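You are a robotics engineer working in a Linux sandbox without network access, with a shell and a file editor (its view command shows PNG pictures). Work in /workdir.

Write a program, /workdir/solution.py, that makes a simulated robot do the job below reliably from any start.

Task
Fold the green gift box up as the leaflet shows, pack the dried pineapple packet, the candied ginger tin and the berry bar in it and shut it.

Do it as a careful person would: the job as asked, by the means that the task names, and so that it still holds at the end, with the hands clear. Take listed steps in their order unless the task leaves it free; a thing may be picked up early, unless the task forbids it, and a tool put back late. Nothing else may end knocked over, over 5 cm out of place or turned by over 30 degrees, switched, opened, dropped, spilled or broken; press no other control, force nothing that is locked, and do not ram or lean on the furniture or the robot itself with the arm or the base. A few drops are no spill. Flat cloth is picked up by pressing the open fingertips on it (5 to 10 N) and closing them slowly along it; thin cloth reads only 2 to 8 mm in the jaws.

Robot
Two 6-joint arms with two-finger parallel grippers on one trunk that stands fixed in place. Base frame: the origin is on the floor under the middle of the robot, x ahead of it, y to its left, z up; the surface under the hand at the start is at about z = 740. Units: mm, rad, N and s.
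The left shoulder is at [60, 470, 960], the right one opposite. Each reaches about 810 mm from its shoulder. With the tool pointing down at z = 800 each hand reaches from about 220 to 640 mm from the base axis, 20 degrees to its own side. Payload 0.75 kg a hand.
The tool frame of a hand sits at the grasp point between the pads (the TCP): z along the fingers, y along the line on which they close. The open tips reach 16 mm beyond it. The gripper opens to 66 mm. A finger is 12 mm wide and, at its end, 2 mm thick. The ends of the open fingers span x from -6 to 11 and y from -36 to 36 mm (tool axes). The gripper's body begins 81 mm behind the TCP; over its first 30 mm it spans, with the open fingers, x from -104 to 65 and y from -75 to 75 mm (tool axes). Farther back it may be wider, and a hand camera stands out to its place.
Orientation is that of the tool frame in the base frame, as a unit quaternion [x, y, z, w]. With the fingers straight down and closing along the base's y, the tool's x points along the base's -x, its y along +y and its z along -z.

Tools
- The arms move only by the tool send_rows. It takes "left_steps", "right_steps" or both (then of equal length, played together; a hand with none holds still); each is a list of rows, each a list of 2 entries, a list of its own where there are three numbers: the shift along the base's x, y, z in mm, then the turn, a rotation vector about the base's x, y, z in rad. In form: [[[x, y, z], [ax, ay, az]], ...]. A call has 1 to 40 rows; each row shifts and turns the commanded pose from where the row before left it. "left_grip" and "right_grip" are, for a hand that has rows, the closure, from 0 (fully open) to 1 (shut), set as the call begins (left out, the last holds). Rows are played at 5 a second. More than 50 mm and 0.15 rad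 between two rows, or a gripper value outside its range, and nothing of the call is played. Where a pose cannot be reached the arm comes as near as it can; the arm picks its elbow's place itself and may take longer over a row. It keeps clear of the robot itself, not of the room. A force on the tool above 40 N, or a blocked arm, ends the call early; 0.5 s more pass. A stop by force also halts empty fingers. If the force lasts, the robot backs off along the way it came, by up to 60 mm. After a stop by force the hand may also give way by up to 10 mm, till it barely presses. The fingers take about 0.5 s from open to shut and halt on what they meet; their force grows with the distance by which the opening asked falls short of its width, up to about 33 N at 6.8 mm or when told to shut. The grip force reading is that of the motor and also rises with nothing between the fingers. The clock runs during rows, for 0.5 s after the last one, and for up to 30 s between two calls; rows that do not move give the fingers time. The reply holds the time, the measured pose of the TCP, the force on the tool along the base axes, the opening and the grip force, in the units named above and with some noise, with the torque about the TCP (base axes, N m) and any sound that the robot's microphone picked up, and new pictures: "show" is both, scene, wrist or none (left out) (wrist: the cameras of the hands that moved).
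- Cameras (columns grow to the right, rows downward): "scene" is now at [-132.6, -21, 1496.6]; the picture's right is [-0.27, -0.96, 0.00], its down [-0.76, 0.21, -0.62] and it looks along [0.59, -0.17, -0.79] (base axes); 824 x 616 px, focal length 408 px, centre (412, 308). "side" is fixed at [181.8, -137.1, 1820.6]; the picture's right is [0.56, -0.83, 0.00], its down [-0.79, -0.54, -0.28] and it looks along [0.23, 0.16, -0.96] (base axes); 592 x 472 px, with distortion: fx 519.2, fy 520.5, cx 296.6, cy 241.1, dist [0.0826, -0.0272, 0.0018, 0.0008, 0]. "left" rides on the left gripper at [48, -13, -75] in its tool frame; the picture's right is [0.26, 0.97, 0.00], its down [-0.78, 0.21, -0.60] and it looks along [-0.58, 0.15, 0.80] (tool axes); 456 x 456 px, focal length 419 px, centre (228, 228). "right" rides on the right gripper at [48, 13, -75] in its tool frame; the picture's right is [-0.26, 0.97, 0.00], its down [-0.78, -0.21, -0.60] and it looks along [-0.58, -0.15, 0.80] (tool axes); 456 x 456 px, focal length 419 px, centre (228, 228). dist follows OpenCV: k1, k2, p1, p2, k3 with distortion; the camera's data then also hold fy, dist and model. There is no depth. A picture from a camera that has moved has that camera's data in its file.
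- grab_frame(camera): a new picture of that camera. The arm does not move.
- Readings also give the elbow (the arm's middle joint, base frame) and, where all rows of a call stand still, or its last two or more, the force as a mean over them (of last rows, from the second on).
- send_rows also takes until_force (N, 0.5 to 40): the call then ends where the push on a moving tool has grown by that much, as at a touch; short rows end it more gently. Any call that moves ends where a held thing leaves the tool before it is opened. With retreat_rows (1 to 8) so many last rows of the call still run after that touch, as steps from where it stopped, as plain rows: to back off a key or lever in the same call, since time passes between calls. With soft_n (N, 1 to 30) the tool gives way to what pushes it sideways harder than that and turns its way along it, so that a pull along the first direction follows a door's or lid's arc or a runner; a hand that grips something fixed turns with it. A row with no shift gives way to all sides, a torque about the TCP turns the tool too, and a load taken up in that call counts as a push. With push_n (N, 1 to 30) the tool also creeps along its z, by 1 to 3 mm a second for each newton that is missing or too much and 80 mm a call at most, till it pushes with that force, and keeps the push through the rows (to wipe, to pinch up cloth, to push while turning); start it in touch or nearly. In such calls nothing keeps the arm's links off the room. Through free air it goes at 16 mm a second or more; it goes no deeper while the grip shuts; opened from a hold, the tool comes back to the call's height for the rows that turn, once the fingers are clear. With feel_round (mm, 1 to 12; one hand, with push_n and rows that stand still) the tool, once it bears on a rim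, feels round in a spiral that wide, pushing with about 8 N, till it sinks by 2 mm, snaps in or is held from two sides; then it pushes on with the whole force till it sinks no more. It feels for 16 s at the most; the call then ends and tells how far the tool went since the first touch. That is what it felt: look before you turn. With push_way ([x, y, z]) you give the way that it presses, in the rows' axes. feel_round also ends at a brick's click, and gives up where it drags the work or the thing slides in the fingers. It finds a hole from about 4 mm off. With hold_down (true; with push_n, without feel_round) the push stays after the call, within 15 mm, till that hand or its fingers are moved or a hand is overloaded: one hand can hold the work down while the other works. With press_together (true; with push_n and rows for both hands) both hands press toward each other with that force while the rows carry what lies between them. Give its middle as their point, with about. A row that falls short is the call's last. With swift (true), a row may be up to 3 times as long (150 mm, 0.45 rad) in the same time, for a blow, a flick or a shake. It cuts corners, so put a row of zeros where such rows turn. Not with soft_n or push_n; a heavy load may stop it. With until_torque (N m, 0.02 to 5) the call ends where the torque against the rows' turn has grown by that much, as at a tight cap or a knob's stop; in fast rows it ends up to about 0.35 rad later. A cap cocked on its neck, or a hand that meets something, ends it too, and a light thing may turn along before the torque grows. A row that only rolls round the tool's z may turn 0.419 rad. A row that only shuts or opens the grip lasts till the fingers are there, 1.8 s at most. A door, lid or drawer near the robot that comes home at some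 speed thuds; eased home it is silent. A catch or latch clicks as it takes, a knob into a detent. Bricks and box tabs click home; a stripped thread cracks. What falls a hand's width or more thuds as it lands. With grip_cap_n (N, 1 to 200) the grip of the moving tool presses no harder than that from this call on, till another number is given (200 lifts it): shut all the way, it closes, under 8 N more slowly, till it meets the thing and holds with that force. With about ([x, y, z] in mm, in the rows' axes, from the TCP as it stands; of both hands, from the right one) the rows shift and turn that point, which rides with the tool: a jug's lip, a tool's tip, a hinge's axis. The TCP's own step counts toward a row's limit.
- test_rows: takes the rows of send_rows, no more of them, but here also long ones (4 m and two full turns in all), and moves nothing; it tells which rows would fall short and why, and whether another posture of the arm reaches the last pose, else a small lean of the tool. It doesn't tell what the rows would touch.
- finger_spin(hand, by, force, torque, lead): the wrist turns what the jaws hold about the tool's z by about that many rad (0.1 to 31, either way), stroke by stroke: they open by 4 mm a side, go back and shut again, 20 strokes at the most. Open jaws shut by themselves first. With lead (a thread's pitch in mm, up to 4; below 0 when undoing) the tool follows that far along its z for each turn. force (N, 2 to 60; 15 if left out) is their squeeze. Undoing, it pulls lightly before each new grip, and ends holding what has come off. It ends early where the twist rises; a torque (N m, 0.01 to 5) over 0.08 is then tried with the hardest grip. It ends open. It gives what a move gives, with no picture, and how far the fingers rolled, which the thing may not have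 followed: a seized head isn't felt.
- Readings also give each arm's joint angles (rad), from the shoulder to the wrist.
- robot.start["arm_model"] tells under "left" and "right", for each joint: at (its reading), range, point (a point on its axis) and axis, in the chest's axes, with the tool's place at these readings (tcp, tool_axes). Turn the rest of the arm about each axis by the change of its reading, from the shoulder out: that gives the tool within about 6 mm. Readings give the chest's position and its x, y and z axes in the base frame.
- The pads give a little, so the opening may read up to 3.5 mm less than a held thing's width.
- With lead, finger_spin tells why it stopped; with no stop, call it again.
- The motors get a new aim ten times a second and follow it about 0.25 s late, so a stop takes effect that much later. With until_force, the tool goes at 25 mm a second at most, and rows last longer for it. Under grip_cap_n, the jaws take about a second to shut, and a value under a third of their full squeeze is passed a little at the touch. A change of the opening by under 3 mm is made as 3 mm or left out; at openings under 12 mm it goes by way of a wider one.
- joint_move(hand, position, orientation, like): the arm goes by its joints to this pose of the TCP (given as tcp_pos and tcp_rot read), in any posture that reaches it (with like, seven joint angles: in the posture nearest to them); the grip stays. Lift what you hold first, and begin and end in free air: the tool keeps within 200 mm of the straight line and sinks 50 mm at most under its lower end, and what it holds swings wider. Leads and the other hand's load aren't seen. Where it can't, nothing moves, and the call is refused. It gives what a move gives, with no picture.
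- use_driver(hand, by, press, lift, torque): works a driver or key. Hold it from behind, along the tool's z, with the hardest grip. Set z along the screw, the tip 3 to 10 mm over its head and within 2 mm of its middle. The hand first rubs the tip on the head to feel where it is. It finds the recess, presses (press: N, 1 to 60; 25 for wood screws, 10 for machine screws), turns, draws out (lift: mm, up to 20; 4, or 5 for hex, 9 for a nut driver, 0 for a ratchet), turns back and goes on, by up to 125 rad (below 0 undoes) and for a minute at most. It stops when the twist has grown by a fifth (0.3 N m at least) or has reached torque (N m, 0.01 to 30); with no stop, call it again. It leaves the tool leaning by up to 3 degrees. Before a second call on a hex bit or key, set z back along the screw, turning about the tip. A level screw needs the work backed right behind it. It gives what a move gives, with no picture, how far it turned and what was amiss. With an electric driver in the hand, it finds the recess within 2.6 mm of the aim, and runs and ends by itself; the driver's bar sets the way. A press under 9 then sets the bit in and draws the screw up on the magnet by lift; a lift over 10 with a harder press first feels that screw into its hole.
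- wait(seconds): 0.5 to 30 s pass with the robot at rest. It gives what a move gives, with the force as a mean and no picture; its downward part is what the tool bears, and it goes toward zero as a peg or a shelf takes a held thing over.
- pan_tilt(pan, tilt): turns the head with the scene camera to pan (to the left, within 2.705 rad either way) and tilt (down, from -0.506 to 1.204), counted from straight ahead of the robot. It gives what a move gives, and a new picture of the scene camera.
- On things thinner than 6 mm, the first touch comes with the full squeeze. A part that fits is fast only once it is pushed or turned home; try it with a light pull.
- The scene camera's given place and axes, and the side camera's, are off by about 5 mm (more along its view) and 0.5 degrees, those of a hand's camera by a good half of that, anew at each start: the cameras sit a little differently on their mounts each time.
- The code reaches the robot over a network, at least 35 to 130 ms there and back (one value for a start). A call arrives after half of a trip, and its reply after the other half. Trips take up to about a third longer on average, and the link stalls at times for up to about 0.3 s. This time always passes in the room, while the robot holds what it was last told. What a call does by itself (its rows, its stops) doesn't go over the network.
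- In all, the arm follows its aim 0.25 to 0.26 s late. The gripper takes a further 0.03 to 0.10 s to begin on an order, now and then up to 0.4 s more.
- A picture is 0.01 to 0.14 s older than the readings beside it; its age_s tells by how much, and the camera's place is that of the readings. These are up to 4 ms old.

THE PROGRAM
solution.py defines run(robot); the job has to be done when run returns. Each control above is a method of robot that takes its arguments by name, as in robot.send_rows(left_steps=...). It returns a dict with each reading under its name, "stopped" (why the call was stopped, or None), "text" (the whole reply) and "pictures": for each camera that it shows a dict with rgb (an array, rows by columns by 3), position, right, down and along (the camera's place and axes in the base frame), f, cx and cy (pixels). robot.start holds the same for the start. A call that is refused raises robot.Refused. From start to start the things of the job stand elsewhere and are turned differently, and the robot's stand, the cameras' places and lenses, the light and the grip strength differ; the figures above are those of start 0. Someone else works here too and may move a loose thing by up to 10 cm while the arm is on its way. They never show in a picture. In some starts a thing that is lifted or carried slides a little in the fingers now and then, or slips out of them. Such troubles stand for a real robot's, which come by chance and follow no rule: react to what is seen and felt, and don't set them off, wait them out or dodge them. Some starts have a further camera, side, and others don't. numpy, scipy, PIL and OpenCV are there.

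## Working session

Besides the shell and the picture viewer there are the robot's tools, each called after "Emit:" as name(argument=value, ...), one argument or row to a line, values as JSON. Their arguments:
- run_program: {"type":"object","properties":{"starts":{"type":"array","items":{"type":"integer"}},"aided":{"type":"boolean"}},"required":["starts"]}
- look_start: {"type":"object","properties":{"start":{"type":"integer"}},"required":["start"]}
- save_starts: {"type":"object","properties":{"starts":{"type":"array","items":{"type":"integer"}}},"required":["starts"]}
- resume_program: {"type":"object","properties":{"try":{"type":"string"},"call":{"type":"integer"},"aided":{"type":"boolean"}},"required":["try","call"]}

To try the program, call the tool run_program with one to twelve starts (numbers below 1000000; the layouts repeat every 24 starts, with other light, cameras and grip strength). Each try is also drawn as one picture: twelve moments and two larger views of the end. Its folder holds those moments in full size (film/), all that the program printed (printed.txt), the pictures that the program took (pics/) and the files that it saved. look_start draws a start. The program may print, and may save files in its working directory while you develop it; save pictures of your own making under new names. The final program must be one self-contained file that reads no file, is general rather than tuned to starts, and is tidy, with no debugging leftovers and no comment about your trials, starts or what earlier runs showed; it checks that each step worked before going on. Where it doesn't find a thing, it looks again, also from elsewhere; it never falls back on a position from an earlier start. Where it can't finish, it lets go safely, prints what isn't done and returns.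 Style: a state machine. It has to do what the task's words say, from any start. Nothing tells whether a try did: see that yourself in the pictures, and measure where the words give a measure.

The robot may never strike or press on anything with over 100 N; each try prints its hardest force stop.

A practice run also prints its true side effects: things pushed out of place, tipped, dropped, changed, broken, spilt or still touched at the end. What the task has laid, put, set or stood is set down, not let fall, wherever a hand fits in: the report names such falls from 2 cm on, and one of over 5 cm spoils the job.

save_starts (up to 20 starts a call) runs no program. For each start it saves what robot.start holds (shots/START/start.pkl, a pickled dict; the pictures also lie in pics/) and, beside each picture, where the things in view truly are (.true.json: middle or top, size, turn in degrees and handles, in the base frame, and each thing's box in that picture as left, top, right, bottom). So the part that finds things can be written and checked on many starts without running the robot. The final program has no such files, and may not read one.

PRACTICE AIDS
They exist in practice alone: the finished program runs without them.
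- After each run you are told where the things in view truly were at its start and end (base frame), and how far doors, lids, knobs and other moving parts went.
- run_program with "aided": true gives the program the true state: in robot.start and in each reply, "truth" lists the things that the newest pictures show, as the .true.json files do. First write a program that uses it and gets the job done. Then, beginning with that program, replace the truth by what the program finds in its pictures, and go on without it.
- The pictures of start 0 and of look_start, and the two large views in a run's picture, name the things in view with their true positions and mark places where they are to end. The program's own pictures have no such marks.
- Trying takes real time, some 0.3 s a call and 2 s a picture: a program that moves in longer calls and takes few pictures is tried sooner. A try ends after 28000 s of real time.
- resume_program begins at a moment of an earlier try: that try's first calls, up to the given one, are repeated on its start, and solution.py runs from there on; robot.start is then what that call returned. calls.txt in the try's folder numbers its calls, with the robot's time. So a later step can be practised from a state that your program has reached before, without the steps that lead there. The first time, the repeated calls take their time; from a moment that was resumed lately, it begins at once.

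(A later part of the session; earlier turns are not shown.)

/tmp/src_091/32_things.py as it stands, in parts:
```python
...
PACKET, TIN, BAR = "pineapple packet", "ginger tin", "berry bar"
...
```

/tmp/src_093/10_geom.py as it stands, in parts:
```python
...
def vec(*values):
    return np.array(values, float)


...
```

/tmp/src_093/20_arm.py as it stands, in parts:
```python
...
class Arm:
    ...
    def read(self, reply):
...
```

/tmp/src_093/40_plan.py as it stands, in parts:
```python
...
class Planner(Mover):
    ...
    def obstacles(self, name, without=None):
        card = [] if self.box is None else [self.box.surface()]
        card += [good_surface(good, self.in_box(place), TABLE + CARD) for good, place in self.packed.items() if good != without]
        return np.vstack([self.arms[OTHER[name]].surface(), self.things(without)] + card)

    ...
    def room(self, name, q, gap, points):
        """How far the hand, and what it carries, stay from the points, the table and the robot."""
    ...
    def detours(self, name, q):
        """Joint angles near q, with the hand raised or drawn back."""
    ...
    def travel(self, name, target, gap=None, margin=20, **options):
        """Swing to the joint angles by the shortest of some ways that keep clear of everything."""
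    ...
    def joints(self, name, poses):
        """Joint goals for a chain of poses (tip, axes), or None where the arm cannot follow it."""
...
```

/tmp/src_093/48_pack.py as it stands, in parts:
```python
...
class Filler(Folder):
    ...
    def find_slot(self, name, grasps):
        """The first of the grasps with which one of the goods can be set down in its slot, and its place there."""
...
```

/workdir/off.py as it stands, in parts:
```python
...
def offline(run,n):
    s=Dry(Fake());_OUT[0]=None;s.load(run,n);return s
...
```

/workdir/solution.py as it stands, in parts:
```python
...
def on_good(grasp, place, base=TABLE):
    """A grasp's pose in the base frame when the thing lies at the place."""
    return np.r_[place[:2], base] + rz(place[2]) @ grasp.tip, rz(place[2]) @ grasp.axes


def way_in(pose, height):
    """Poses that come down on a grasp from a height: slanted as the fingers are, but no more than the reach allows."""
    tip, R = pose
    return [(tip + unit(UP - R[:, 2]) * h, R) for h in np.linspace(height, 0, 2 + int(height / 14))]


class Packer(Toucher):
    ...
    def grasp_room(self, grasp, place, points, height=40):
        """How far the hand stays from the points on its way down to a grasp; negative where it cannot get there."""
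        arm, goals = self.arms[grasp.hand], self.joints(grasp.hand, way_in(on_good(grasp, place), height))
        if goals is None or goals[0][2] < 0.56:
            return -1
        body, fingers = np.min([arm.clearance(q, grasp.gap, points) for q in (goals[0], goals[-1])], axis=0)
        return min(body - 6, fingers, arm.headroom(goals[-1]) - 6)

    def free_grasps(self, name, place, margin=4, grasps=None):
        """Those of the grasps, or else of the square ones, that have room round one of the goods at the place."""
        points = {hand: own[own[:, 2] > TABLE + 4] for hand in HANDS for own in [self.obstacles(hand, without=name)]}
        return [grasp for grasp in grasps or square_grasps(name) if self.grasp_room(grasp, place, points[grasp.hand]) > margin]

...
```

```bash
cd /workdir; cat src/47_fold.py; sed -n 60,121p src/35_box.py
```

```text
# ---------------------------------------------------------------- folding the tray

WING = "right wing"
WING_PINCH = (114, 138, (-1, 0), 23, 1)


class Folder(Aligner):
    """The steps that turn the flat blank into an open tray."""

    def hold_lid(self, shapes, hands):
        self.hold_down(LEFT, [(-45, 150), (-55, 125), (-60, 80)], 14, shapes, hands)

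    def scoop_wing(self, push=8.0, gap=30):
        """Lift the lid's wing off the table: one finger presses against its edge and takes it up by friction."""
        box, R = self.box.bent({WING: 0}), self.box.tool(0, 86, 90)
        inward = box.way(-1, 0)
        beside = R[:, 1] * np.sign(R[:, 1] @ inward) * gap / 2
        edge = box.point(119.2, 160, 0, WING)
        tip = np.r_[(edge + beside)[:2], TABLE + tip_drop(R, gap)]
        start = tip - 5 * inward
        self.hold_lid([self.box], self.swept(RIGHT, [(start, R), (start + box.way(-40, 0, 45), R)], gap))
        self.reach(RIGHT, start + 22 * UP, R, gap)
        self.slide(RIGHT, start + 3 * UP)
        self.settle(RIGHT, 1.5)
        self.stroke(RIGHT, [(start, R, -UP * force) for force in (0, 2, 4)])
        tip[2] = self.arms[RIGHT].tip()[2]
        self.stroke(RIGHT, [(tip, R, inward * push * t - (4 + 3 * t) * UP) for t in np.linspace(0, 1, 5)], rest=2)
        steps = [(tip, R, inward * push - force * UP) for force in (5, 3, 1.5)]
        for angle in range(0, 58, 3):
            shape = box.bent({WING: angle})
            load = inward * np.interp(angle, (21, 57), (push, 3)) + min(angle / 15, 1) * shape.way(0, 0, 1, WING)
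            steps.append((shape.point(119.2, 160, 0, WING) + tip - edge, R, load))
        self.stroke(RIGHT, steps)
        self.stroke(RIGHT, unloaded([(steps[-1][0] + 5 * UP, R), (steps[-1][0] + 22 * UP - 15 * inward, R)]))
        self.lift_off(LEFT)
        self.box = box.bent({WING: 30})

    def sweep(self, panel, x, y, R, face, upto, hold, gap=0):
        """Fold a flap that already stands off the table, pushing its free edge (x, y) with the side of the fingers.

        At the angle face the flap lies along that side; from there on the fingertips push behind it."""
        def pose(angle, off=0.0):
            flap = self.box.bent({panel: max(angle, face)})
            edge = self.box.bent({panel: angle}).point(x, y, 0, panel)
            tip = edge - flap.way(*(12 * vec(*PANELS[panel][2])), 2.5 + off, panel)
            return np.r_[tip[:2], max(tip[2], TABLE + 3.5 + tip_drop(R, gap))], R

        def push(angle):
            return np.interp(angle, (upto - 20, upto), (2, 4)) * self.box.bent({panel: max(angle, face - 30)}).way(0, 0, 1, panel)

        first = self.box.angles[panel]
        angles = np.linspace(first, upto, 2 + int(abs(upto - first) / 9))
        hold(self.box.bending({panel: upto}), self.swept(RIGHT, [pose(angle) for angle in angles], gap))
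        self.reach(RIGHT, *pose(first, 7), gap)
        self.stroke(RIGHT, [(*pose(first), ZERO)] + [(*pose(angle), push(angle)) for angle in angles])
        self.dwell()
        self.stroke(RIGHT, unloaded([pose(angle, 3) for angle in np.linspace(upto, upto / 2, 7)[1:]] + [pose(upto / 2, 14)]))
        self.lift_off(LEFT)
        self.box = self.box.bent({panel: 0.57 * upto})

    def raise_wing(self):
        self.sweep(WING, 119.2, 160, self.box.tool(0, 60, 90), 84, 112, self.hold_lid)

    def crease_front(self):
        """Hold the front wall down and lift all the rest by the wing, so that the wall stands off the table afterwards."""
        start = self.box.bent({"front": 0}, "front")
        up = start.bending({"front": 56, "lid": -39}, step=4)
        self.hold_down(LEFT, [(-25, -66), (-50, -66), (-50, -74)], 15, up,
                       self.swept(RIGHT, [shape.pinch(WING, *WING_PINCH) for shape in up], 10))
        self.take(RIGHT, self.box.pinch(WING, *WING_PINCH), 36)
        self.follow(RIGHT, WING, WING_PINCH, up, 1.5 * UP)
        self.dwell(3)
        self.lift_off(LEFT, 12)
        self.slide(LEFT, self.now(LEFT)[0] + start.way(-20, -50, 50))
        self.follow(RIGHT, WING, WING_PINCH, up[-1].bending({"front": 0, "lid": 0, "back": 21}, step=4))
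        self.leave(RIGHT, 40)
        self.box = self.box.bent({"front": 30, "back": 0})

    def raise_back(self):
        """Fold the back wall in by the wing; the lid bends back and stays level, out of the way.

        The jaws can start the lid's crease only through a nearly flat wing, so they turn it flat on the way."""
        keys = (35, -4, 50), (70, -8, 15), (100, -50, 15), (122, -97, 35), (157, -146, 50)
        up = self.box.bending(*[{"back": back, "lid": lid, WING: wing} for back, lid, wing in keys
                                if back > self.box.angles["back"] and lid < self.box.angles["lid"]])
        down = up[-1].bending({"back": 110, "lid": -103}, {"back": 92, "lid": -86, WING: 108}, step=9)
        self.hold_down(LEFT, [(-25, -10), (-50, -20), (-65, -25)], 14, up,
                       self.swept(RIGHT, [shape.pinch(WING, *WING_PINCH) for shape in up], 10))
        self.take(RIGHT, self.box.pinch(WING, *WING_PINCH), 36)
        self.stroke(RIGHT, [(*shape.pinch(WING, *WING_PINCH), np.interp(shape.angles["back"], (0, 150), (1, 3))
                             * shape.way(0, 0, 1, "back")) for shape in up[1:]])
        self.dwell(12)
        self.follow(RIGHT, WING, WING_PINCH, down)
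        self.leave(RIGHT, 40)
        self.lift_off(LEFT)
        self.box = self.box.bent({"back": 73, "lid": -78, WING: 58})

    def raise_front(self):
        """Fold the front wall in with both open fingers, the hand leaning toward the robot as far as there is room."""
        arm, behind = self.arms[RIGHT], self.box.point(0, -101, -12, "front")
        for elevation in (72, 76, 80, 88):
            q = arm.solve(*at_tip(behind, self.box.tool(-90, elevation)))
            if q is not None and arm.headroom(q) > 12:
                break
        self.sweep("front", 0, -101, self.box.tool(-90, elevation), 162 - elevation, 155, lambda shapes, hands:
                   self.hold_down(LEFT, [(-55, 24), (-75, 24), (-110, 20), (-160, 20)], 13, shapes, hands), 62)

    def shift_by_front(self):
        """Slide the box by its front wall to where both hands can work on its sides."""
        shapes = self.box.sliding(self.stage("walls"))
        pinch = self.best_pinch(RIGHT, "front", [(x, -101, (a, 1), 16, flip) for x in (35, 55) for a in (0, -0.25)
                                                 for flip in (1, -1)], shapes)
        self.take(RIGHT, self.box.pinch("front", *pinch), 28)
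        self.follow(RIGHT, "front", pinch, shapes)
        self.settle(RIGHT)
        self.leave(RIGHT)

    def fold_ear(self, name, wall):
        """Pinch an ear from above and twist it round its crease, well past square."""
        panel, g, end = f"{name} {wall} ear", SIGN[name], 1 if wall == "back" else -1
        upright = self.box.bent({wall: 90})
        inward = upright.bending({panel: 152})
        back = inward[-1].bending({panel: 94}, step=9)
        pinch = self.best_pinch(name, panel, [(118 * g, 90 * end, (-a * g, -end), 12, flip)
                                              for a in (0.17, 0.05, 0.3) for flip in (1, -1)], [self.box] + inward + back)
        self.hold_down(OTHER[name], [(-160 * g, 0), (-115 * g, 0)], 10, [self.box],
                       self.swept(name, [shape.pinch(panel, *pinch) for shape in inward], 24))
        self.take(name, self.box.pinch(panel, *pinch), 28)
        angle = self.box.angles[wall]
        self.follow(name, panel, pinch, inward, -UP)
        self.dwell()
        self.follow(name, panel, pinch, back, -UP)
        self.leave(name)
        self.lift_off(OTHER[name])
        self.box = self.box.bent({wall: angle, panel: 90})

    def crease_side(self, name):
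        """Roll the box over on its side wall, so that the wall stands off the table afterwards."""
        g, outer = SIGN[name], name + " outer"
        up = self.box.bent({outer: 0}, outer).bending({outer: 50}, step=6)
        down = up[::-1] + up[0].bending({"front": 93}, step=2)
        pinch = self.best_pinch(name, "front", [(x * g, -101, (a * g, 1), 20, flip) for x in (35, 50) for a in (0.27, 0.1)
                                                for flip in (1, -1)], up + down)
        self.take(name, self.box.pinch("front", *pinch), 32)
        self.follow(name, "front", pinch, up, -2 * UP)
        self.dwell(3)
        self.follow(name, "front", pinch, down, -2 * UP)
        self.leave(name)
        self.box = self.box.bent({outer: 24})

    def astride(self, name, x, z, lean, gap):
        """Pose of jaws across a side wall, the inner finger's end at (x, z), the hand leaning outward."""
        g = SIGN[name]
        R = rot(self.box.way(1, 0) * np.interp(lean, (7, 25), (20, 4)) * DEG) @ self.box.tool(90 - 90 * g, 90 - lean, 90 * g)
        return self.box.point(g * x, 0, z) + R[:, 1] * np.sign(R[:, 1] @ self.box.way(g, 0)) * gap / 2, R

    def roll_wall(self, name):
        """Push a side wall up and roll its inner wall over the ears, ending astride of both."""
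        g, outer, top, inner = SIGN[name], name + " outer", name + " top", name + " inner"
        first, rolled = self.box.angles[outer], self.box.angles[top] + self.box.angles[inner] > 45
        gap = 44 if rolled else 32

        def behind(angle, off=0):
            """A flat wall is pushed by the inner finger at its far end; a rolled one by the outer finger, lower down."""
            if rolled:
                lean = np.interp(angle, (50, 90), (45, 25))
                x, z = vec(87.5 + off, 0) + rz(angle * DEG)[:2, 0] * 38 + gap * vec(-np.cos(lean * DEG), np.sin(lean * DEG))
                return self.astride(name, x, z, lean, gap)
            z = max(10, 104 * np.sin(angle * DEG) - np.interp(angle, (20, 90), (18, 27)))
            return self.astride(name, 85.2 + 104 * np.cos(angle * DEG) + off, z, np.interp(angle, (20, 90), (32, 25)), 0)

        self.reach(name, *behind(first, 32 if rolled else 17), gap * rolled)
        self.stroke(name, unloaded([behind(first, 8)])
                    + [(*behind(angle), self.box.way(-1.5 * g, 0)) for angle in np.linspace(first, 90, 10)])
        if not rolled:
            steps = []
            for shape in self.box.bent({outer: 90, top: 0, inner: 0}).bending({top: 45, inner: 45}, step=8)[1:]:
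                x, _, z = self.box.local(shape.point(g * 162, 0, -1, inner))
                steps.append((*self.astride(name, abs(x), z, 25, gap), 3 * shape.way(0, 0, 1, inner)))
            self.stroke(name, steps, gap)
        self.stroke(name, [(*self.astride(name, 91 - gap - 3 * t, 52 - 24 * t, 25 - 18 * t, gap), -3 * UP)
                           for t in np.linspace(0, 1, 6)])
        self.box = self.box.bent({outer: 90, top: 100, inner: 36})

    def squeeze_wall(self, name, lean):
        """Narrow the jaws on a rolled wall by steps, the outer finger staying where it is. The tabs snap along the floor."""
        for gap, z, own_lean in ((33, 24, 3), (25, 22, 0), (18, 20, lean), (12, 20, lean), (8, 21, lean), (8, 22, 0)):
            for _ in range(3):
                with contextlib.suppress(Stopped):
                    self.stroke(name, [(*self.astride(name, 86.5 - gap, z, own_lean, gap), -2 * UP)], gap, rest=2)
                    break

    def lock_wall(self, name, clicks):
        """Wipe the inner wall down between the jaws, harder each time, until its tabs add to the clicks heard so far."""
        for squeeze, push in ((12, 15), (17, 20), (22, 25)):
            self.grip(name, 0, rest=6, grip_cap_n=squeeze)
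            self.stroke(name, [(*self.astride(name, 79.5, z, 0, 7), -push * share * UP)
                               for z, share in ((22, 0.4), (21, 0.85), (18, 1), (15, 1), (13, 1))], rest=3)
            self.stroke(name, unloaded([(self.arms[name].tip(), self.now(name)[1])]))
            if self.clicks > clicks:
                return
            self.grip(name, 13, grip_cap_n=200)
            self.stroke(name, unloaded([self.astride(name, 74.5, z, 0, 13) for z in (18, 25)]))

    def fold_side(self, name):
        """Fold a side wall over its ears until it hangs inside; the other hand steadies the box."""
        other, g, clicks = OTHER[name], SIGN[name], self.clicks
        first, ear = self.box.angles[other + " outer"] < 60, other + " back ear"

        def lean_back(*angles):
            self.follow(other, ear, pinch, [self.box.bent({"back": angle, ear: 90}) for angle in angles], -4 * UP)

        if first:
            pinch = self.best_pinch(other, ear, [(-108 * g, 96, (slant * g, -1), 16, -g) for slant in (-0.15, 0, 0.12, 0.25, 0.35)],
                                    [self.box.bent({"back": angle}) for angle in (self.box.angles["back"], 91)])
            self.take(other, self.box.pinch(ear, *pinch), 28)
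            lean_back(81, 86, 86)
            self.roll_wall(name)
            lean_back(90.5, 90.5)
        else:
            self.hold_wall(other, 20, 0)
            self.roll_wall(name)
            self.leave(other, 50)
            self.park(other)
        self.squeeze_wall(name, 0 if first else -6)
        self.lock_wall(name, clicks)
        self.leave(name, 55, 24 if self.clicks > clicks else OPEN)
        if first:
            self.leave(other, 50)
        self.box = self.box.bent({name + " top": 88, name + " inner": 92})

    def press_side(self, name):
        """Press on a folded side wall until its tabs click into the floor."""
        g = SIGN[name]
        R = rot(self.box.way(1, 0) * 10 * DEG) @ self.box.tool(90 - 90 * g, 90, 0)
        tip = self.box.point(g * 82, 0, 51.5)
        self.reach(name, tip + 15 * UP, R, 0)
        self.confirm_box()
        self.settle(name)
        self.stroke(name, [(tip, R, -UP * force) for force in (0, 4, 8, 12, 14)], rest=3)
        self.lift_off(name)

    def on_wall(self, box, name, lean, y):
        g = SIGN[name]
        return box.point(g * 82.6, y, 31), rot(box.way(1, 0) * lean * DEG) @ box.tool(90 - 90 * g, 90, 90 * g)

    def hold_wall(self, name, lean, y):
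        """Pinch a finished side wall from above, the hand leaning toward the robot."""
        pose = self.on_wall(self.box, name, lean, y)
        self.take(name, pose, 38, 6.5)
        self.stroke(name, [(*pose, -4 * UP)])

    def shift_by_wall(self, stage):
        """Slide the finished tray by a side wall to the place for a stage."""
        shapes = self.box.sliding(self.stage(stage))
        lid = self.box.surface(("lid", "tuck", "left wing", "right wing"))
        for part in (shapes, shapes[:1 + len(shapes) // 2], shapes[:4]):
            for name, pinch in itertools.product((RIGHT, LEFT), ((15, -5), (0, -5), (30, -5), (-15, -5), (45, -18), (55, -28))):
                poses = [self.on_wall(shape, name, *pinch) for shape in part]
                goals = self.joints(name, [backed(poses[0], 38)] + poses + [backed(poses[-1], 45)])
                if goals and min(min(self.arms[name].clearance(q, 24, lid)) for q in goals[:2]) > 4:
                    self.hold_wall(name, *pinch)
                    self.stroke(name, unloaded(poses))
                    self.box = part[-1]
                    self.settle(name)
                    return self.leave(name, 45)
        raise Failed("the box is out of reach")
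        shapes = [self]
        for key in keys:
            last = shapes[-1]
            count = 1 + int(max(abs(angle - last.angles[name]) for name, angle in key.items()) / step)
            shapes += [last.bent({name: last.angles[name] + (angle - last.angles[name]) * t for name, angle in key.items()},
                                 self.pivot) for t in np.arange(1, count + 1) / count]
        return shapes

    def sliding(self, place):
        """The box at places on the way to another one."""
        change = np.r_[place[:2] - self.place[:2], wrap(place[2] - self.place[2])]
        count = 2 + int(max(np.linalg.norm(change[:2]) / 8, abs(change[2]) / 0.06))
        return [self.moved(self.place + change * t) for t in np.linspace(0, 1, count)]

    def frame(self, panel="floor"):
        """Turn and shift that take a panel's points from the flat blank to where they are now."""
        if panel not in self.frames:
            if panel == "floor":
                R, p = rz(self.place[2]), np.r_[self.place[:2], TABLE + CARD / 2]
                hinged, angle = self.pivot or "floor", -self.angles[self.pivot or "floor"]
            else:
                (R, p), hinged, angle = self.frame(PANELS[panel][0]), panel, self.angles[panel]
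            _, crease, outward, _ = PANELS[hinged]
            fold, pivot = rot(vec(outward[1], -outward[0], 0) * angle * DEG), vec(*crease, 0)
            self.frames[panel] = R @ fold, p + R @ (pivot - fold @ pivot)
        return self.frames[panel]

    def point(self, x, y, z=0.0, panel="floor"):
        """Base-frame place of a point of a panel; z counts from the middle of the card toward its inner face."""
        R, p = self.frame(panel)
        return p + R @ vec(x, y, z)

    def way(self, x, y, z=0.0, panel="floor"):
        return self.frame(panel)[0] @ vec(x, y, z)

    def local(self, point):
        R, p = self.frame()
        return (point - p) @ R

    def outline(self, panel):
        R, p = self.frame(panel)
        return p + PANELS[panel][3] @ R[:, :2].T

    def surface(self, panels=PANELS):
        frames = {name: self.frame(name) for name in panels}
        return np.vstack([p + PANEL_POINTS[name] @ R[:, :2].T for name, (R, p) in frames.items()])

    def raised(self):
        """Points on the card that stands off the table."""
        points = self.surface()
        return points[points[:, 2] > TABLE + 6]

    def pinch(self, panel, x, y, axis, depth, flip):
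        """Pose (tip, axes) of jaws on a panel: the fingers point along the axis, and end this deep beyond (x, y)."""
        R = tool_frame(self.way(*axis, 0, panel), flip * self.way(0, 0, 1, panel))
        return self.point(x, y, 0, panel) + R[:, 2] * depth, R

    def tool(self, azimuth, elevation, roll=0):
        """Tool axes for a hand that leans toward an azimuth of the box; all in degrees.

        At roll 0 the jaws close level and the side of the hand with the long bracket is uppermost."""
        return rz(self.place[2] + azimuth * DEG) @ ry((270 - elevation) * DEG) @ rz(np.pi + roll * DEG)
```

```bash
cd /workdir; sed -n 150,325p src/20_arm.py
```

```text
        q = inverse(self.name, SHOULDER[self.name] + tilt.T @ (p - e[6:9] - SHOULDER[self.name]), tilt.T @ R)
        if q is None:
            return None
        q = q - e[:6]
        upper = JOINT_HIGH - margin * vec(1, 0.2, 1, 1, 1, 1)
        if np.any(q < JOINT_LOW + margin) or np.any(q > upper) or q[2] < 0.5 or q[4] < 0.2:
            return None
        return q

    def forearm(self, q):
        _, _, points, _ = forward(self.name, q, True)
        return points[2] + self.error[6:9], points[4] + self.error[6:9]

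    def surface(self, q=None, gap=None):
        """Points on the hand and forearm at q, or else at the goal."""
        q = self.goal if q is None else q
        p, R = self.pose(q)
        finger = FINGER_SURFACE + (0, (self.gap if gap is None else gap) / 2, 0)
        elbow, wrist = self.forearm(q)
        across = tool_frame(wrist - elbow, (0.1, 0.1, 1))
        ring = FOREARM_RADIUS * np.array([across @ rz(a)[:, 0] for a in np.arange(12) * np.pi / 6])
        return np.vstack([np.vstack([HAND_SURFACE, finger, finger * (1, -1, 1)]) @ R.T + p]
                         + [elbow + (wrist - elbow) * t + ring for t in np.linspace(0, 1.1, 18)])

    def clearance(self, q, gap, points):
        """How far the hand with the forearm, and how far the fingers, stay from the points; exact up to 60 mm."""
        p, R = self.pose(q)
        local = (points - p) @ R
        local = np.vstack([local[(abs(local - (-20, 0, -100)) < (145, 135, 175)).all(1)], (0, 0, 77)])
        body = np.maximum(np.maximum(HAND_BLOCKS[:, None, 0] - local, local - HAND_BLOCKS[:, None, 1]), 0)
        elbow, wrist = self.forearm(q)
        high = np.vstack([points[points[:, 2] > min(elbow[2], wrist[2]) - FOREARM_RADIUS - 60], (0, 0, 0)])
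        along = np.clip((high - elbow) @ (wrist - elbow) / FOREARM ** 2, 0, 1)
        forearm = np.linalg.norm(high - elbow - np.outer(along, wrist - elbow), axis=1).min() - FOREARM_RADIUS
        local[:, 1] = abs(local[:, 1]) - gap / 2
        return (min(np.sqrt((body ** 2).sum(2).min()), forearm),
                (local @ FINGER_FACES[:, :3].T + FINGER_FACES[:, 3]).max(1).min())

    def headroom(self, q):
        """How far the hand's body stays from the table and from the robot's own platform."""
        p, R = self.pose(q)
        body = HAND_SURFACE @ R.T + p
        nominal = np.vstack([body, p + R @ TIP]) - self.error[6:9]
        beside = np.maximum(nominal[:, 0] - 165, nominal[:, 2] - 842) - 22 * np.r_[HAND_SURFACE[:, 0] < -60, 0]
        return min(body[:, 2].min() - TABLE, beside.min())

    def pushing(self, q, force):
        """Joint goal with which the fingertips, held at q, push with this force."""
        _, R, points, axes = forward(self.name, q, True)
        return q + np.cross(axes, points[4] + R @ (TIP + (0, 0, HAND_LENGTH)) - points) @ force / JOINT_STIFFNESS

    def slack(self, q):
        """Middle and half width of the band of commands that leave the joints at q."""
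        _, R, points, axes = forward(self.name, q, True)
        masses = ((0.8, 0.3 * points[1] + 0.7 * points[2]), (0.73, 0.4 * points[2] + 0.6 * points[4]),
                  (0.77, points[4] + 108 * R[:, 2] - 17 * R[:, 0]))
        shoulder, elbow = (abs(sum(m * np.cross(at - points[j], (0, 0, -0.00981)) @ axes[j]
                                   for m, at in masses[j - 1:])) for j in (1, 2))
        return (vec(0, -0.145 * shoulder, -0.14 * elbow, 0, 0, 0) * DEG,
                vec(0.08, 0.103 * shoulder, 0.11 * elbow, 0.14, 0.16, 0.12) * DEG)

    def aim(self, q, load=(0, 0, 0)):
        """The command that takes the joints from the last goal on to q, pushing with the load."""
        self.load = np.array(load, float)
        strained = self.pushing(q, self.load)
        moving = abs(strained - self.strained) > 0.02 * DEG
        self.way = np.where(moving, np.sign(strained - self.strained), self.way)
        self.goal, self.strained = q, np.where(moving, strained, self.strained)
        middle, half = self.slack(q)
        return strained + middle + self.trim + self.way * half

    def forget(self):
        """After a stop the command is the measured pose, as near as the last reading tells it."""
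        self.command, self.goal, self.strained = self.q.copy(), self.q.copy(), self.q.copy()
        self.load = np.zeros(3)


class Mover:
    """Moves both arms along true poses and keeps their readings."""

    def __init__(self, robot):
        self.robot = robot
        self.arms = {name: Arm(name, robot.start) for name in HANDS}
        self.reply = robot.start
        self.clicks = 0

    def note(self, reply):
        self.reply = reply
        self.clicks += "click" in reply["text"]
        for arm in self.arms.values():
            arm.read(reply)
        return reply

    def synchronise(self, name):
        """Give the arm an absolute command that keeps it where it is, so that rows start from a known one."""
        arm = self.arms[name]
        arm.forget()
        command = arm.aim(arm.q.copy())
        p, R = forward(name, command)
        try:
            self.note(self.robot.joint_move(hand=name, position=p.tolist(),
                                            orientation=Rotation.from_matrix(R).as_quat().tolist()))
            arm.command = command
        except self.robot.Refused:
            pass

    def line(self, name, poses, step=25.0, turn=0.1):
        """Joint goals along straight lines through the poses."""
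        arm = self.arms[name]
        p0, R0 = arm.pose(arm.goal)
        goals = []
        for p, R in poses:
            w = rotvec(R @ R0.T)
            n = int(np.ceil(max(np.linalg.norm(p - p0) / step, np.linalg.norm(w) / turn, 1e-6)))
            goals += [arm.solve(p0 + (p - p0) * t, rot(w * t) @ R0) for t in np.arange(1, n + 1) / n]
            p0, R0 = p, R
        if any(q is None for q in goals) or abs(np.diff([arm.goal] + goals, axis=0)).max() > 1:
            raise Failed(f"the {name} arm cannot follow a way to {np.round(poses[-1][0])}")
        return goals

    def play(self, goals, gaps=None, rest=1, loads=None, **options):
        """Run lists of joint goals, one per hand, side by side; loads lists the push at each goal."""
        count = max(len(g) for g in goals.values())
        commands = {}
        for name, own in goals.items():
            arm = self.arms[name]
            pushes = (loads or {}).get(name, [arm.load] * len(own))
            commands[name] = [arm.command] + [arm.aim(q, push) for q, push in zip(own, pushes)]
            commands[name] += [commands[name][-1]] * (count - len(own))
        self.send(commands, gaps, rest, **options)

    def send(self, commands, gaps=None, rest=1, pace=48.0, **options):
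        """Turn lists of joint commands into rows no longer than pace, and send them."""
        rows = {name: [] for name in commands}
        poses = {name: [forward(name, q) for q in own] for name, own in commands.items()}
        for k in range(1, len(next(iter(poses.values())))):
            moves = {name: (own[k][0] - own[k - 1][0], rotvec(own[k][1] @ own[k - 1][1].T))
                     for name, own in poses.items()}
            n = 1 + int(max(max(np.linalg.norm(d) / pace, np.linalg.norm(w) / 0.145) for d, w in moves.values()))
            for name, (d, w) in moves.items():
                rows[name] += [[(d / n).tolist(), (w / n).tolist()]] * n
        for name in rows:
            rows[name] += [[[0, 0, 0], [0, 0, 0]]] * rest
            self.arms[name].command = commands[name][-1]
        for first in range(0, len(next(iter(rows.values()))), 40):
            call = {name + "_steps": own[first:first + 40] for name, own in rows.items()}
            for name, gap in (gaps or {}).items():
                call[name + "_grip"] = float(np.clip(1 - gap / OPEN, 0, 1))
            try:
                reply = self.note(self.robot.send_rows(**call, **options))
                reason = reply["stopped"] or "out of reach" * ("out of reach" in reply["text"])
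            except self.robot.Refused as refusal:
                reason = f"refused, {refusal}"
            if reason:
                for name in HANDS:
                    self.synchronise(name)
                raise Stopped(f"a move fell short: {reason}")

    def go(self, name, *poses, gap=None, step=25.0, turn=0.1, **options):
        self.play({name: self.line(name, poses, step, turn)}, None if gap is None else {name: gap}, **options)

    def grip(self, name, gap, rest=4, **options):
        self.send({name: [self.arms[name].command]}, {name: gap}, rest, **options)

    def settle(self, name, tolerance=1.0):
        """In free air, trim the command until the fingertips truly are at the goal. A stretched arm is left be."""
        arm = self.arms[name]
        for allowed in tolerance * vec(1, 1.3, 1.7) + np.interp(arm.goal[2], (0.6, 0.9), (2, 0)):
            if np.linalg.norm(arm.tip() - arm.tip(arm.goal)) < allowed:
                break
            miss = arm.goal - arm.q
            miss[abs(miss) * np.maximum(np.linalg.norm(jacobian(name, arm.q), axis=0), 60) < 0.3] = 0
            way = np.where(miss == 0, arm.way, np.sign(miss))
            arm.trim += miss * np.where(way == arm.way, 0.9, 0.5)
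            arm.way = way
            self.send({name: [arm.command, arm.aim(arm.goal)]}, rest=2)
```

```bash
cd /workdir; grep -n "park\|TIPP\|STEP pack\|FAILED\|holder" runs/094_start106/out.txt | head -20 | cut -c1-200; ls runs/094_start106/state* | sed 's/.*_//' | sort -n | tr '\n' ' '; cat > /tmp/k5.py <<'E'
import glob,re,numpy as np,collections
R=collections.defaultdict(list)
pat=re.compile(r"^(\d+) \[(.*?)\] (\w) \[(.*?)\] is \[(.*?)\] gap")
for f in glob.glob('/workdir/runs/0[89]*/detail.txt'):
    last={}
    for l in open(f):
        m=pat.match(l)
        if not m: continue
        try: d=np.linalg.norm(np.array(m[4].split(),float)-np.array(m[5].split(),float))
        except: continue
        st=m[2].replace("'",'').split(', ')
        if st[-1]=='settle' and m[3] in last: R[st[-2]].append((round(last[m[3]],1),f.split('/')[3],m[1]))
        if st[-1]=='hold_rim': R['rim'].append((round(d,1),f.split('/')[3],m[1],l.split('F ')[1][:14]))
        last[m[3]]=d
for k,v in R.items():
    v.sort();print(k,len(v),'med',v[len(v)//2][0],'p99',v[int(len(v)*.99)][0],[(float(x[0]),)+x[1:] for x in v[-4:]])
E
python3 /tmp/k5.py
```

```text
11:holder [460.   282.     0.03] true [[465.0, 275.0, 775.0]]
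14:park pineapple packet [301.3  103.8    5.14] [260.   152.     3.14]
20:park ginger tin [540.   65.4   0. ] [516.   184.     2.09]
26:park berry bar [430.   132.     4.71] [484.   120.     3.67]
114:TIPPING ginger tin
117:TIPPING pineapple packet
120:TIPPING berry bar
128:STEP pack pineapple packet call 477
135:STEP pack ginger tin call 502
137:FAILED the left hand finds no free way to [514. 185. 795.] ['pack', 'put_in', 'pick', 'reach', 'travel']
142:STEP pack ginger tin call 509
144:FAILED the left hand finds no free way to [514. 185. 795.] ['pack', 'put_in', 'pick', 'reach', 'travel']
149:STEP pack ginger tin call 516
151:FAILED the left hand finds no free way to [514. 185. 795.] ['pack', 'put_in', 'pick', 'reach', 'travel']
160:STEP pack ginger tin call 538
162:FAILED the left hand finds no free way to [514. 185. 795.] ['pack', 'put_in', 'pick', 'reach', 'travel']
167:STEP pack ginger tin call 545
169:FAILED the left hand finds no free way to [514. 185. 795.] ['pack', 'put_in', 'pick', 'reach', 'travel']
174:STEP pack ginger tin call 552
176:FAILED the left hand finds no free way to [514. 185. 795.] ['pack', 'put_in', 'pick', 'reach', 'travel']
38.pkl 52.pkl 71.pkl 87.pkl 101.pkl 131.pkl 148.pkl 165.pkl 180.pkl 205.pkl 227.pkl 242.pkl 259.pkl 281.pkl 302.pkl 324.pkl 346.pkl 361.pkl 399.pkl 414.pkl 450.pkl 459.pkl 477.pkl 500.pkl 507.pkl 514.pkl 521.pkl 538.pkl 543.pkl 550.pkl 557.pkl 575.pkl 580.pkl 587.pkl take 1510 med 2.1 p99 8.0 [(17.9, '094_start119', '754'), (18.3, '094_start119', '753'), (21.9, '094_start119', '752'), (22.1, '094_start119', '769')]
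pick 267 med 2.3 p99 11.0 [(10.9, '089_start28', '573'), (11.0, '091_start54', '563'), (11.1, '089_start28', '572'), (16.9, '091_start76', '538')]
set_down 44 med 2.5 p99 5.5 [(3.5, '094_start119', '212'), (3.6, '091_start49', '61'), (3.7, '094_start114', '51'), (5.5, '091_start64', '110')]
scoop_wing 109 med 2.9 p99 6.0 [(5.2, '089_start35', '131'), (5.5, '090_start36', '105'), (6.0, '094_start104', '151'), (6.4, '089_start46', '152')]
shift_by_front 70 med 2.0 p99 8.2 [(4.0, '094_start110', '240'), (4.7, '090_start53', '216'), (4.7, '090_start53', '217'), (8.2, '090_start53', '215')]
put_in 280 med 2.4 p99 10.3 [(6.6, '094_start113', '500'), (10.3, '091_start54', '574'), (10.6, '091_start54', '546'), (10.9, '091_start54', '519')]
hold_rim 64 med 2.2 p99 5.7 [(3.9, '089_start26', '604'), (4.2, '094_start119', '716'), (5.1, '094_start113', '669'), (5.7, '084_start9', '677')]
rim 56 med 3.7 p99 27.1 [(4.7, '091_start63', '681', '[ 1.  3. 16.] '), (4.7, '094_start105', '669', '[ 4.  3. 22.] '), (5.1, '084_start9', '698', '[-2.  3. 18.] '), (27.1, '094_start119', '719', '[0. 0. 2.] ~36')]
shut_lid 82 med 2.2 p99 10.9 [(6.0, '084_start9', '640'), (7.1, '084_start0', '818'), (9.8, '084_start0', '817'), (10.9, '091_start54', '720')]
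shift_by_wall 155 med 2.0 p99 7.0 [(5.6, '091_start76', '472'), (6.6, '090_start39', '452'), (7.0, '094_start119', '776'), (11.6, '094_start119', '775')]
```

```bash
cd /workdir; grep -h "^53[6-9] " runs/091_start76/detail.txt | cut -c1-130; grep -h "^5\(18\|19\|62\|63\) " runs/091_start54/detail.txt | cut -c1-130; cat > /tmp/k6.py <<'E'
exec(open('/workdir/off.py').read())
s=offline('094_start106',500);s.packed={PACKET:vec(4,0,0)};s.goods.pop(PACKET,None);print(s.goods)
G=s.free_grasps(TIN,s.goods[TIN]);pts=s.obstacles(LEFT);p2=s.obstacles(LEFT,TIN);p2=p2[p2[:,2]>744]
print(len(G));g,_=s.find_slot(TIN,G)
arm=s.arms[LEFT]
for gr in G[:10]:
    P=way_in(on_good(gr,s.goods[TIN]),40);q=s.joints(LEFT,P)[0]
    print(gr is g,gr.axes[:,2].round(2),gr.axes[:,1].round(2),gr.gap,'room %.1f'%s.grasp_room(gr,s.goods[TIN],p2),'end %.1f'%s.room(LEFT,q,66,pts),[round(s.room(LEFT,d,66,pts)) for d in s.detours(LEFT,q)])
    g0=arm.goal
    try: s.travel(LEFT,q,gr.gap);print('ok')
    except Failed as e: print(e)
    arm.goal=arm.q=g0;arm.gap=66
E
python3 /tmp/k6.py
```

```text
536 ['put_in', 'pick', 'settle'] l [-165.1   -7.6   11. ] is [-164.2   -8.5    6.9] gap 47.7 F [ 2. -5.  0.] ~392,5,741/-150/0 F=9
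537 ['put_in', 'pick', 'settle'] l [-165.1   -7.6   11. ] is [-167.2   -1.    26.4] gap 47.7 F [ 1. -5. -0.] ~392,5,741/-150/0 F=9
538 ['put_in', 'pick', 'settle'] l [-165.1   -7.6   11. ] is [-165.5   -6.9    8.2] gap 47.7 F [-0.  1.  1.] ~392,5,741/-150/0 F=9
539 ['put_in', 'pick', 'grip'] l [-165.1   -7.6   11. ] is [-165.    -8.2    4.2] gap 29.8 F [ 0. -0.  2.] ~392,5,741/-150/0 F=91 
518 ['fill', 'pack', 'put_in'] l [ 4.   2.  85.5] is [ 5.3  0.5 74.8] gap 35.3 F [ 0. -7. -2.] ~386,7,741/-150/0 F=91 B=89 Lid=-78
519 ['pack', 'put_in', 'settle'] l [ 4.   2.  85.5] is [ 3.7  0.6 84.3] gap 35.3 F [ 0.  3. -2.] ~386,7,741/-150/0 F=91 B=89 Lid=-
562 ['pick', 'reach', 'travel'] l [  37.  -177.4   51. ] is [  36.3 -179.1   40.2] gap 48.0 F [0. 0. 2.] ~387,6,741/-150/0 F=91 lF
563 ['put_in', 'pick', 'settle'] l [  37.  -177.4   51. ] is [  37.7 -179.6   46.4] gap 48.0 F [ 1. -0. -2.] ~387,6,741/-150/0 F=9
{'ginger tin': array([514.3, 185.2,   0. ]), 'berry bar': array([480.7 , 122.4 ,   3.67])}
39
True [ 0.  0. -1.] [-0.71  0.71  0.  ] 62.0 room 6.1 end 11.7 [12, 14, 29, 47, 14, 29, 47, 0, 29, 56, 61, 0, 29, 61, 61]
ok
False [ 0.  0. -1.] [-0.87 -0.5   0.  ] 62.0 room 6.2 end 11.8 [12, 14, 29, 47, 14, 29, 47, -5, -2, 34, 61, 0, 19, 61, 61]
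ok
False [ 0.  0. -1.] [ 0.5  -0.87  0.  ] 62.0 room 8.4 end 11.6 [12, 13, 22, 34, 13, 22, 34, 0, 26, 61, 61, 10, 35, 61, 61]
ok
False [ 0.  0. -1.] [0.71 0.71 0.  ] 62.0 room 7.9 end 11.1 [11, 13, 22, 33, 13, 22, 33, -9, -3, 31, 61, 1, 22, 61, 61]
ok
False [ 0.2   0.05 -0.98] [ 0.26 -0.97  0.  ] 62.0 room 6.2 end 20.4 [20, 20, 20, 32, 61, 27, 36, 49, 61, 16, 42, 61, 61, 29, 56, 61, 61]
ok
False [ 0.18  0.1  -0.98] [ 0.5  -0.87  0.  ] 62.0 room 12.6 end 22.8 [23, 27, 36, 36, 61, 30, 52, 61, 61, 12, 44, 61, 61, 25, 61, 61, 61]
ok
False [ 0.15  0.15 -0.98] [ 0.71 -0.71  0.  ] 62.0 room 11.1 end 20.1 [20, 24, 49, 49, 61, 29, 57, 61, 61, 18, 44, 61, 61, 31, 61, 61, 61]
ok
False [ 0.1   0.18 -0.98] [ 0.87 -0.5   0.  ] 62.0 room 12.6 end 23.4 [23, 27, 56, 58, 33, 57, 61, 22, 41, 53, 61, 35, 61, 61, 61]
ok
False [ 0.05  0.2  -0.98] [ 0.97 -0.26  0.  ] 62.0 room 11.3 end 24.7 [25, 32, 58, 61, 38, 58, 21, 39, 35, 61, 35, 57, 61, 61]
ok
False [ 0.    0.21 -0.98] [ 1. -0.  0.] 62.0 room 6.9 end 21.3 [21, 33, 53, 36, 54, 17, 35, 38, 61, 30, 56, 61, 61]
ok
```

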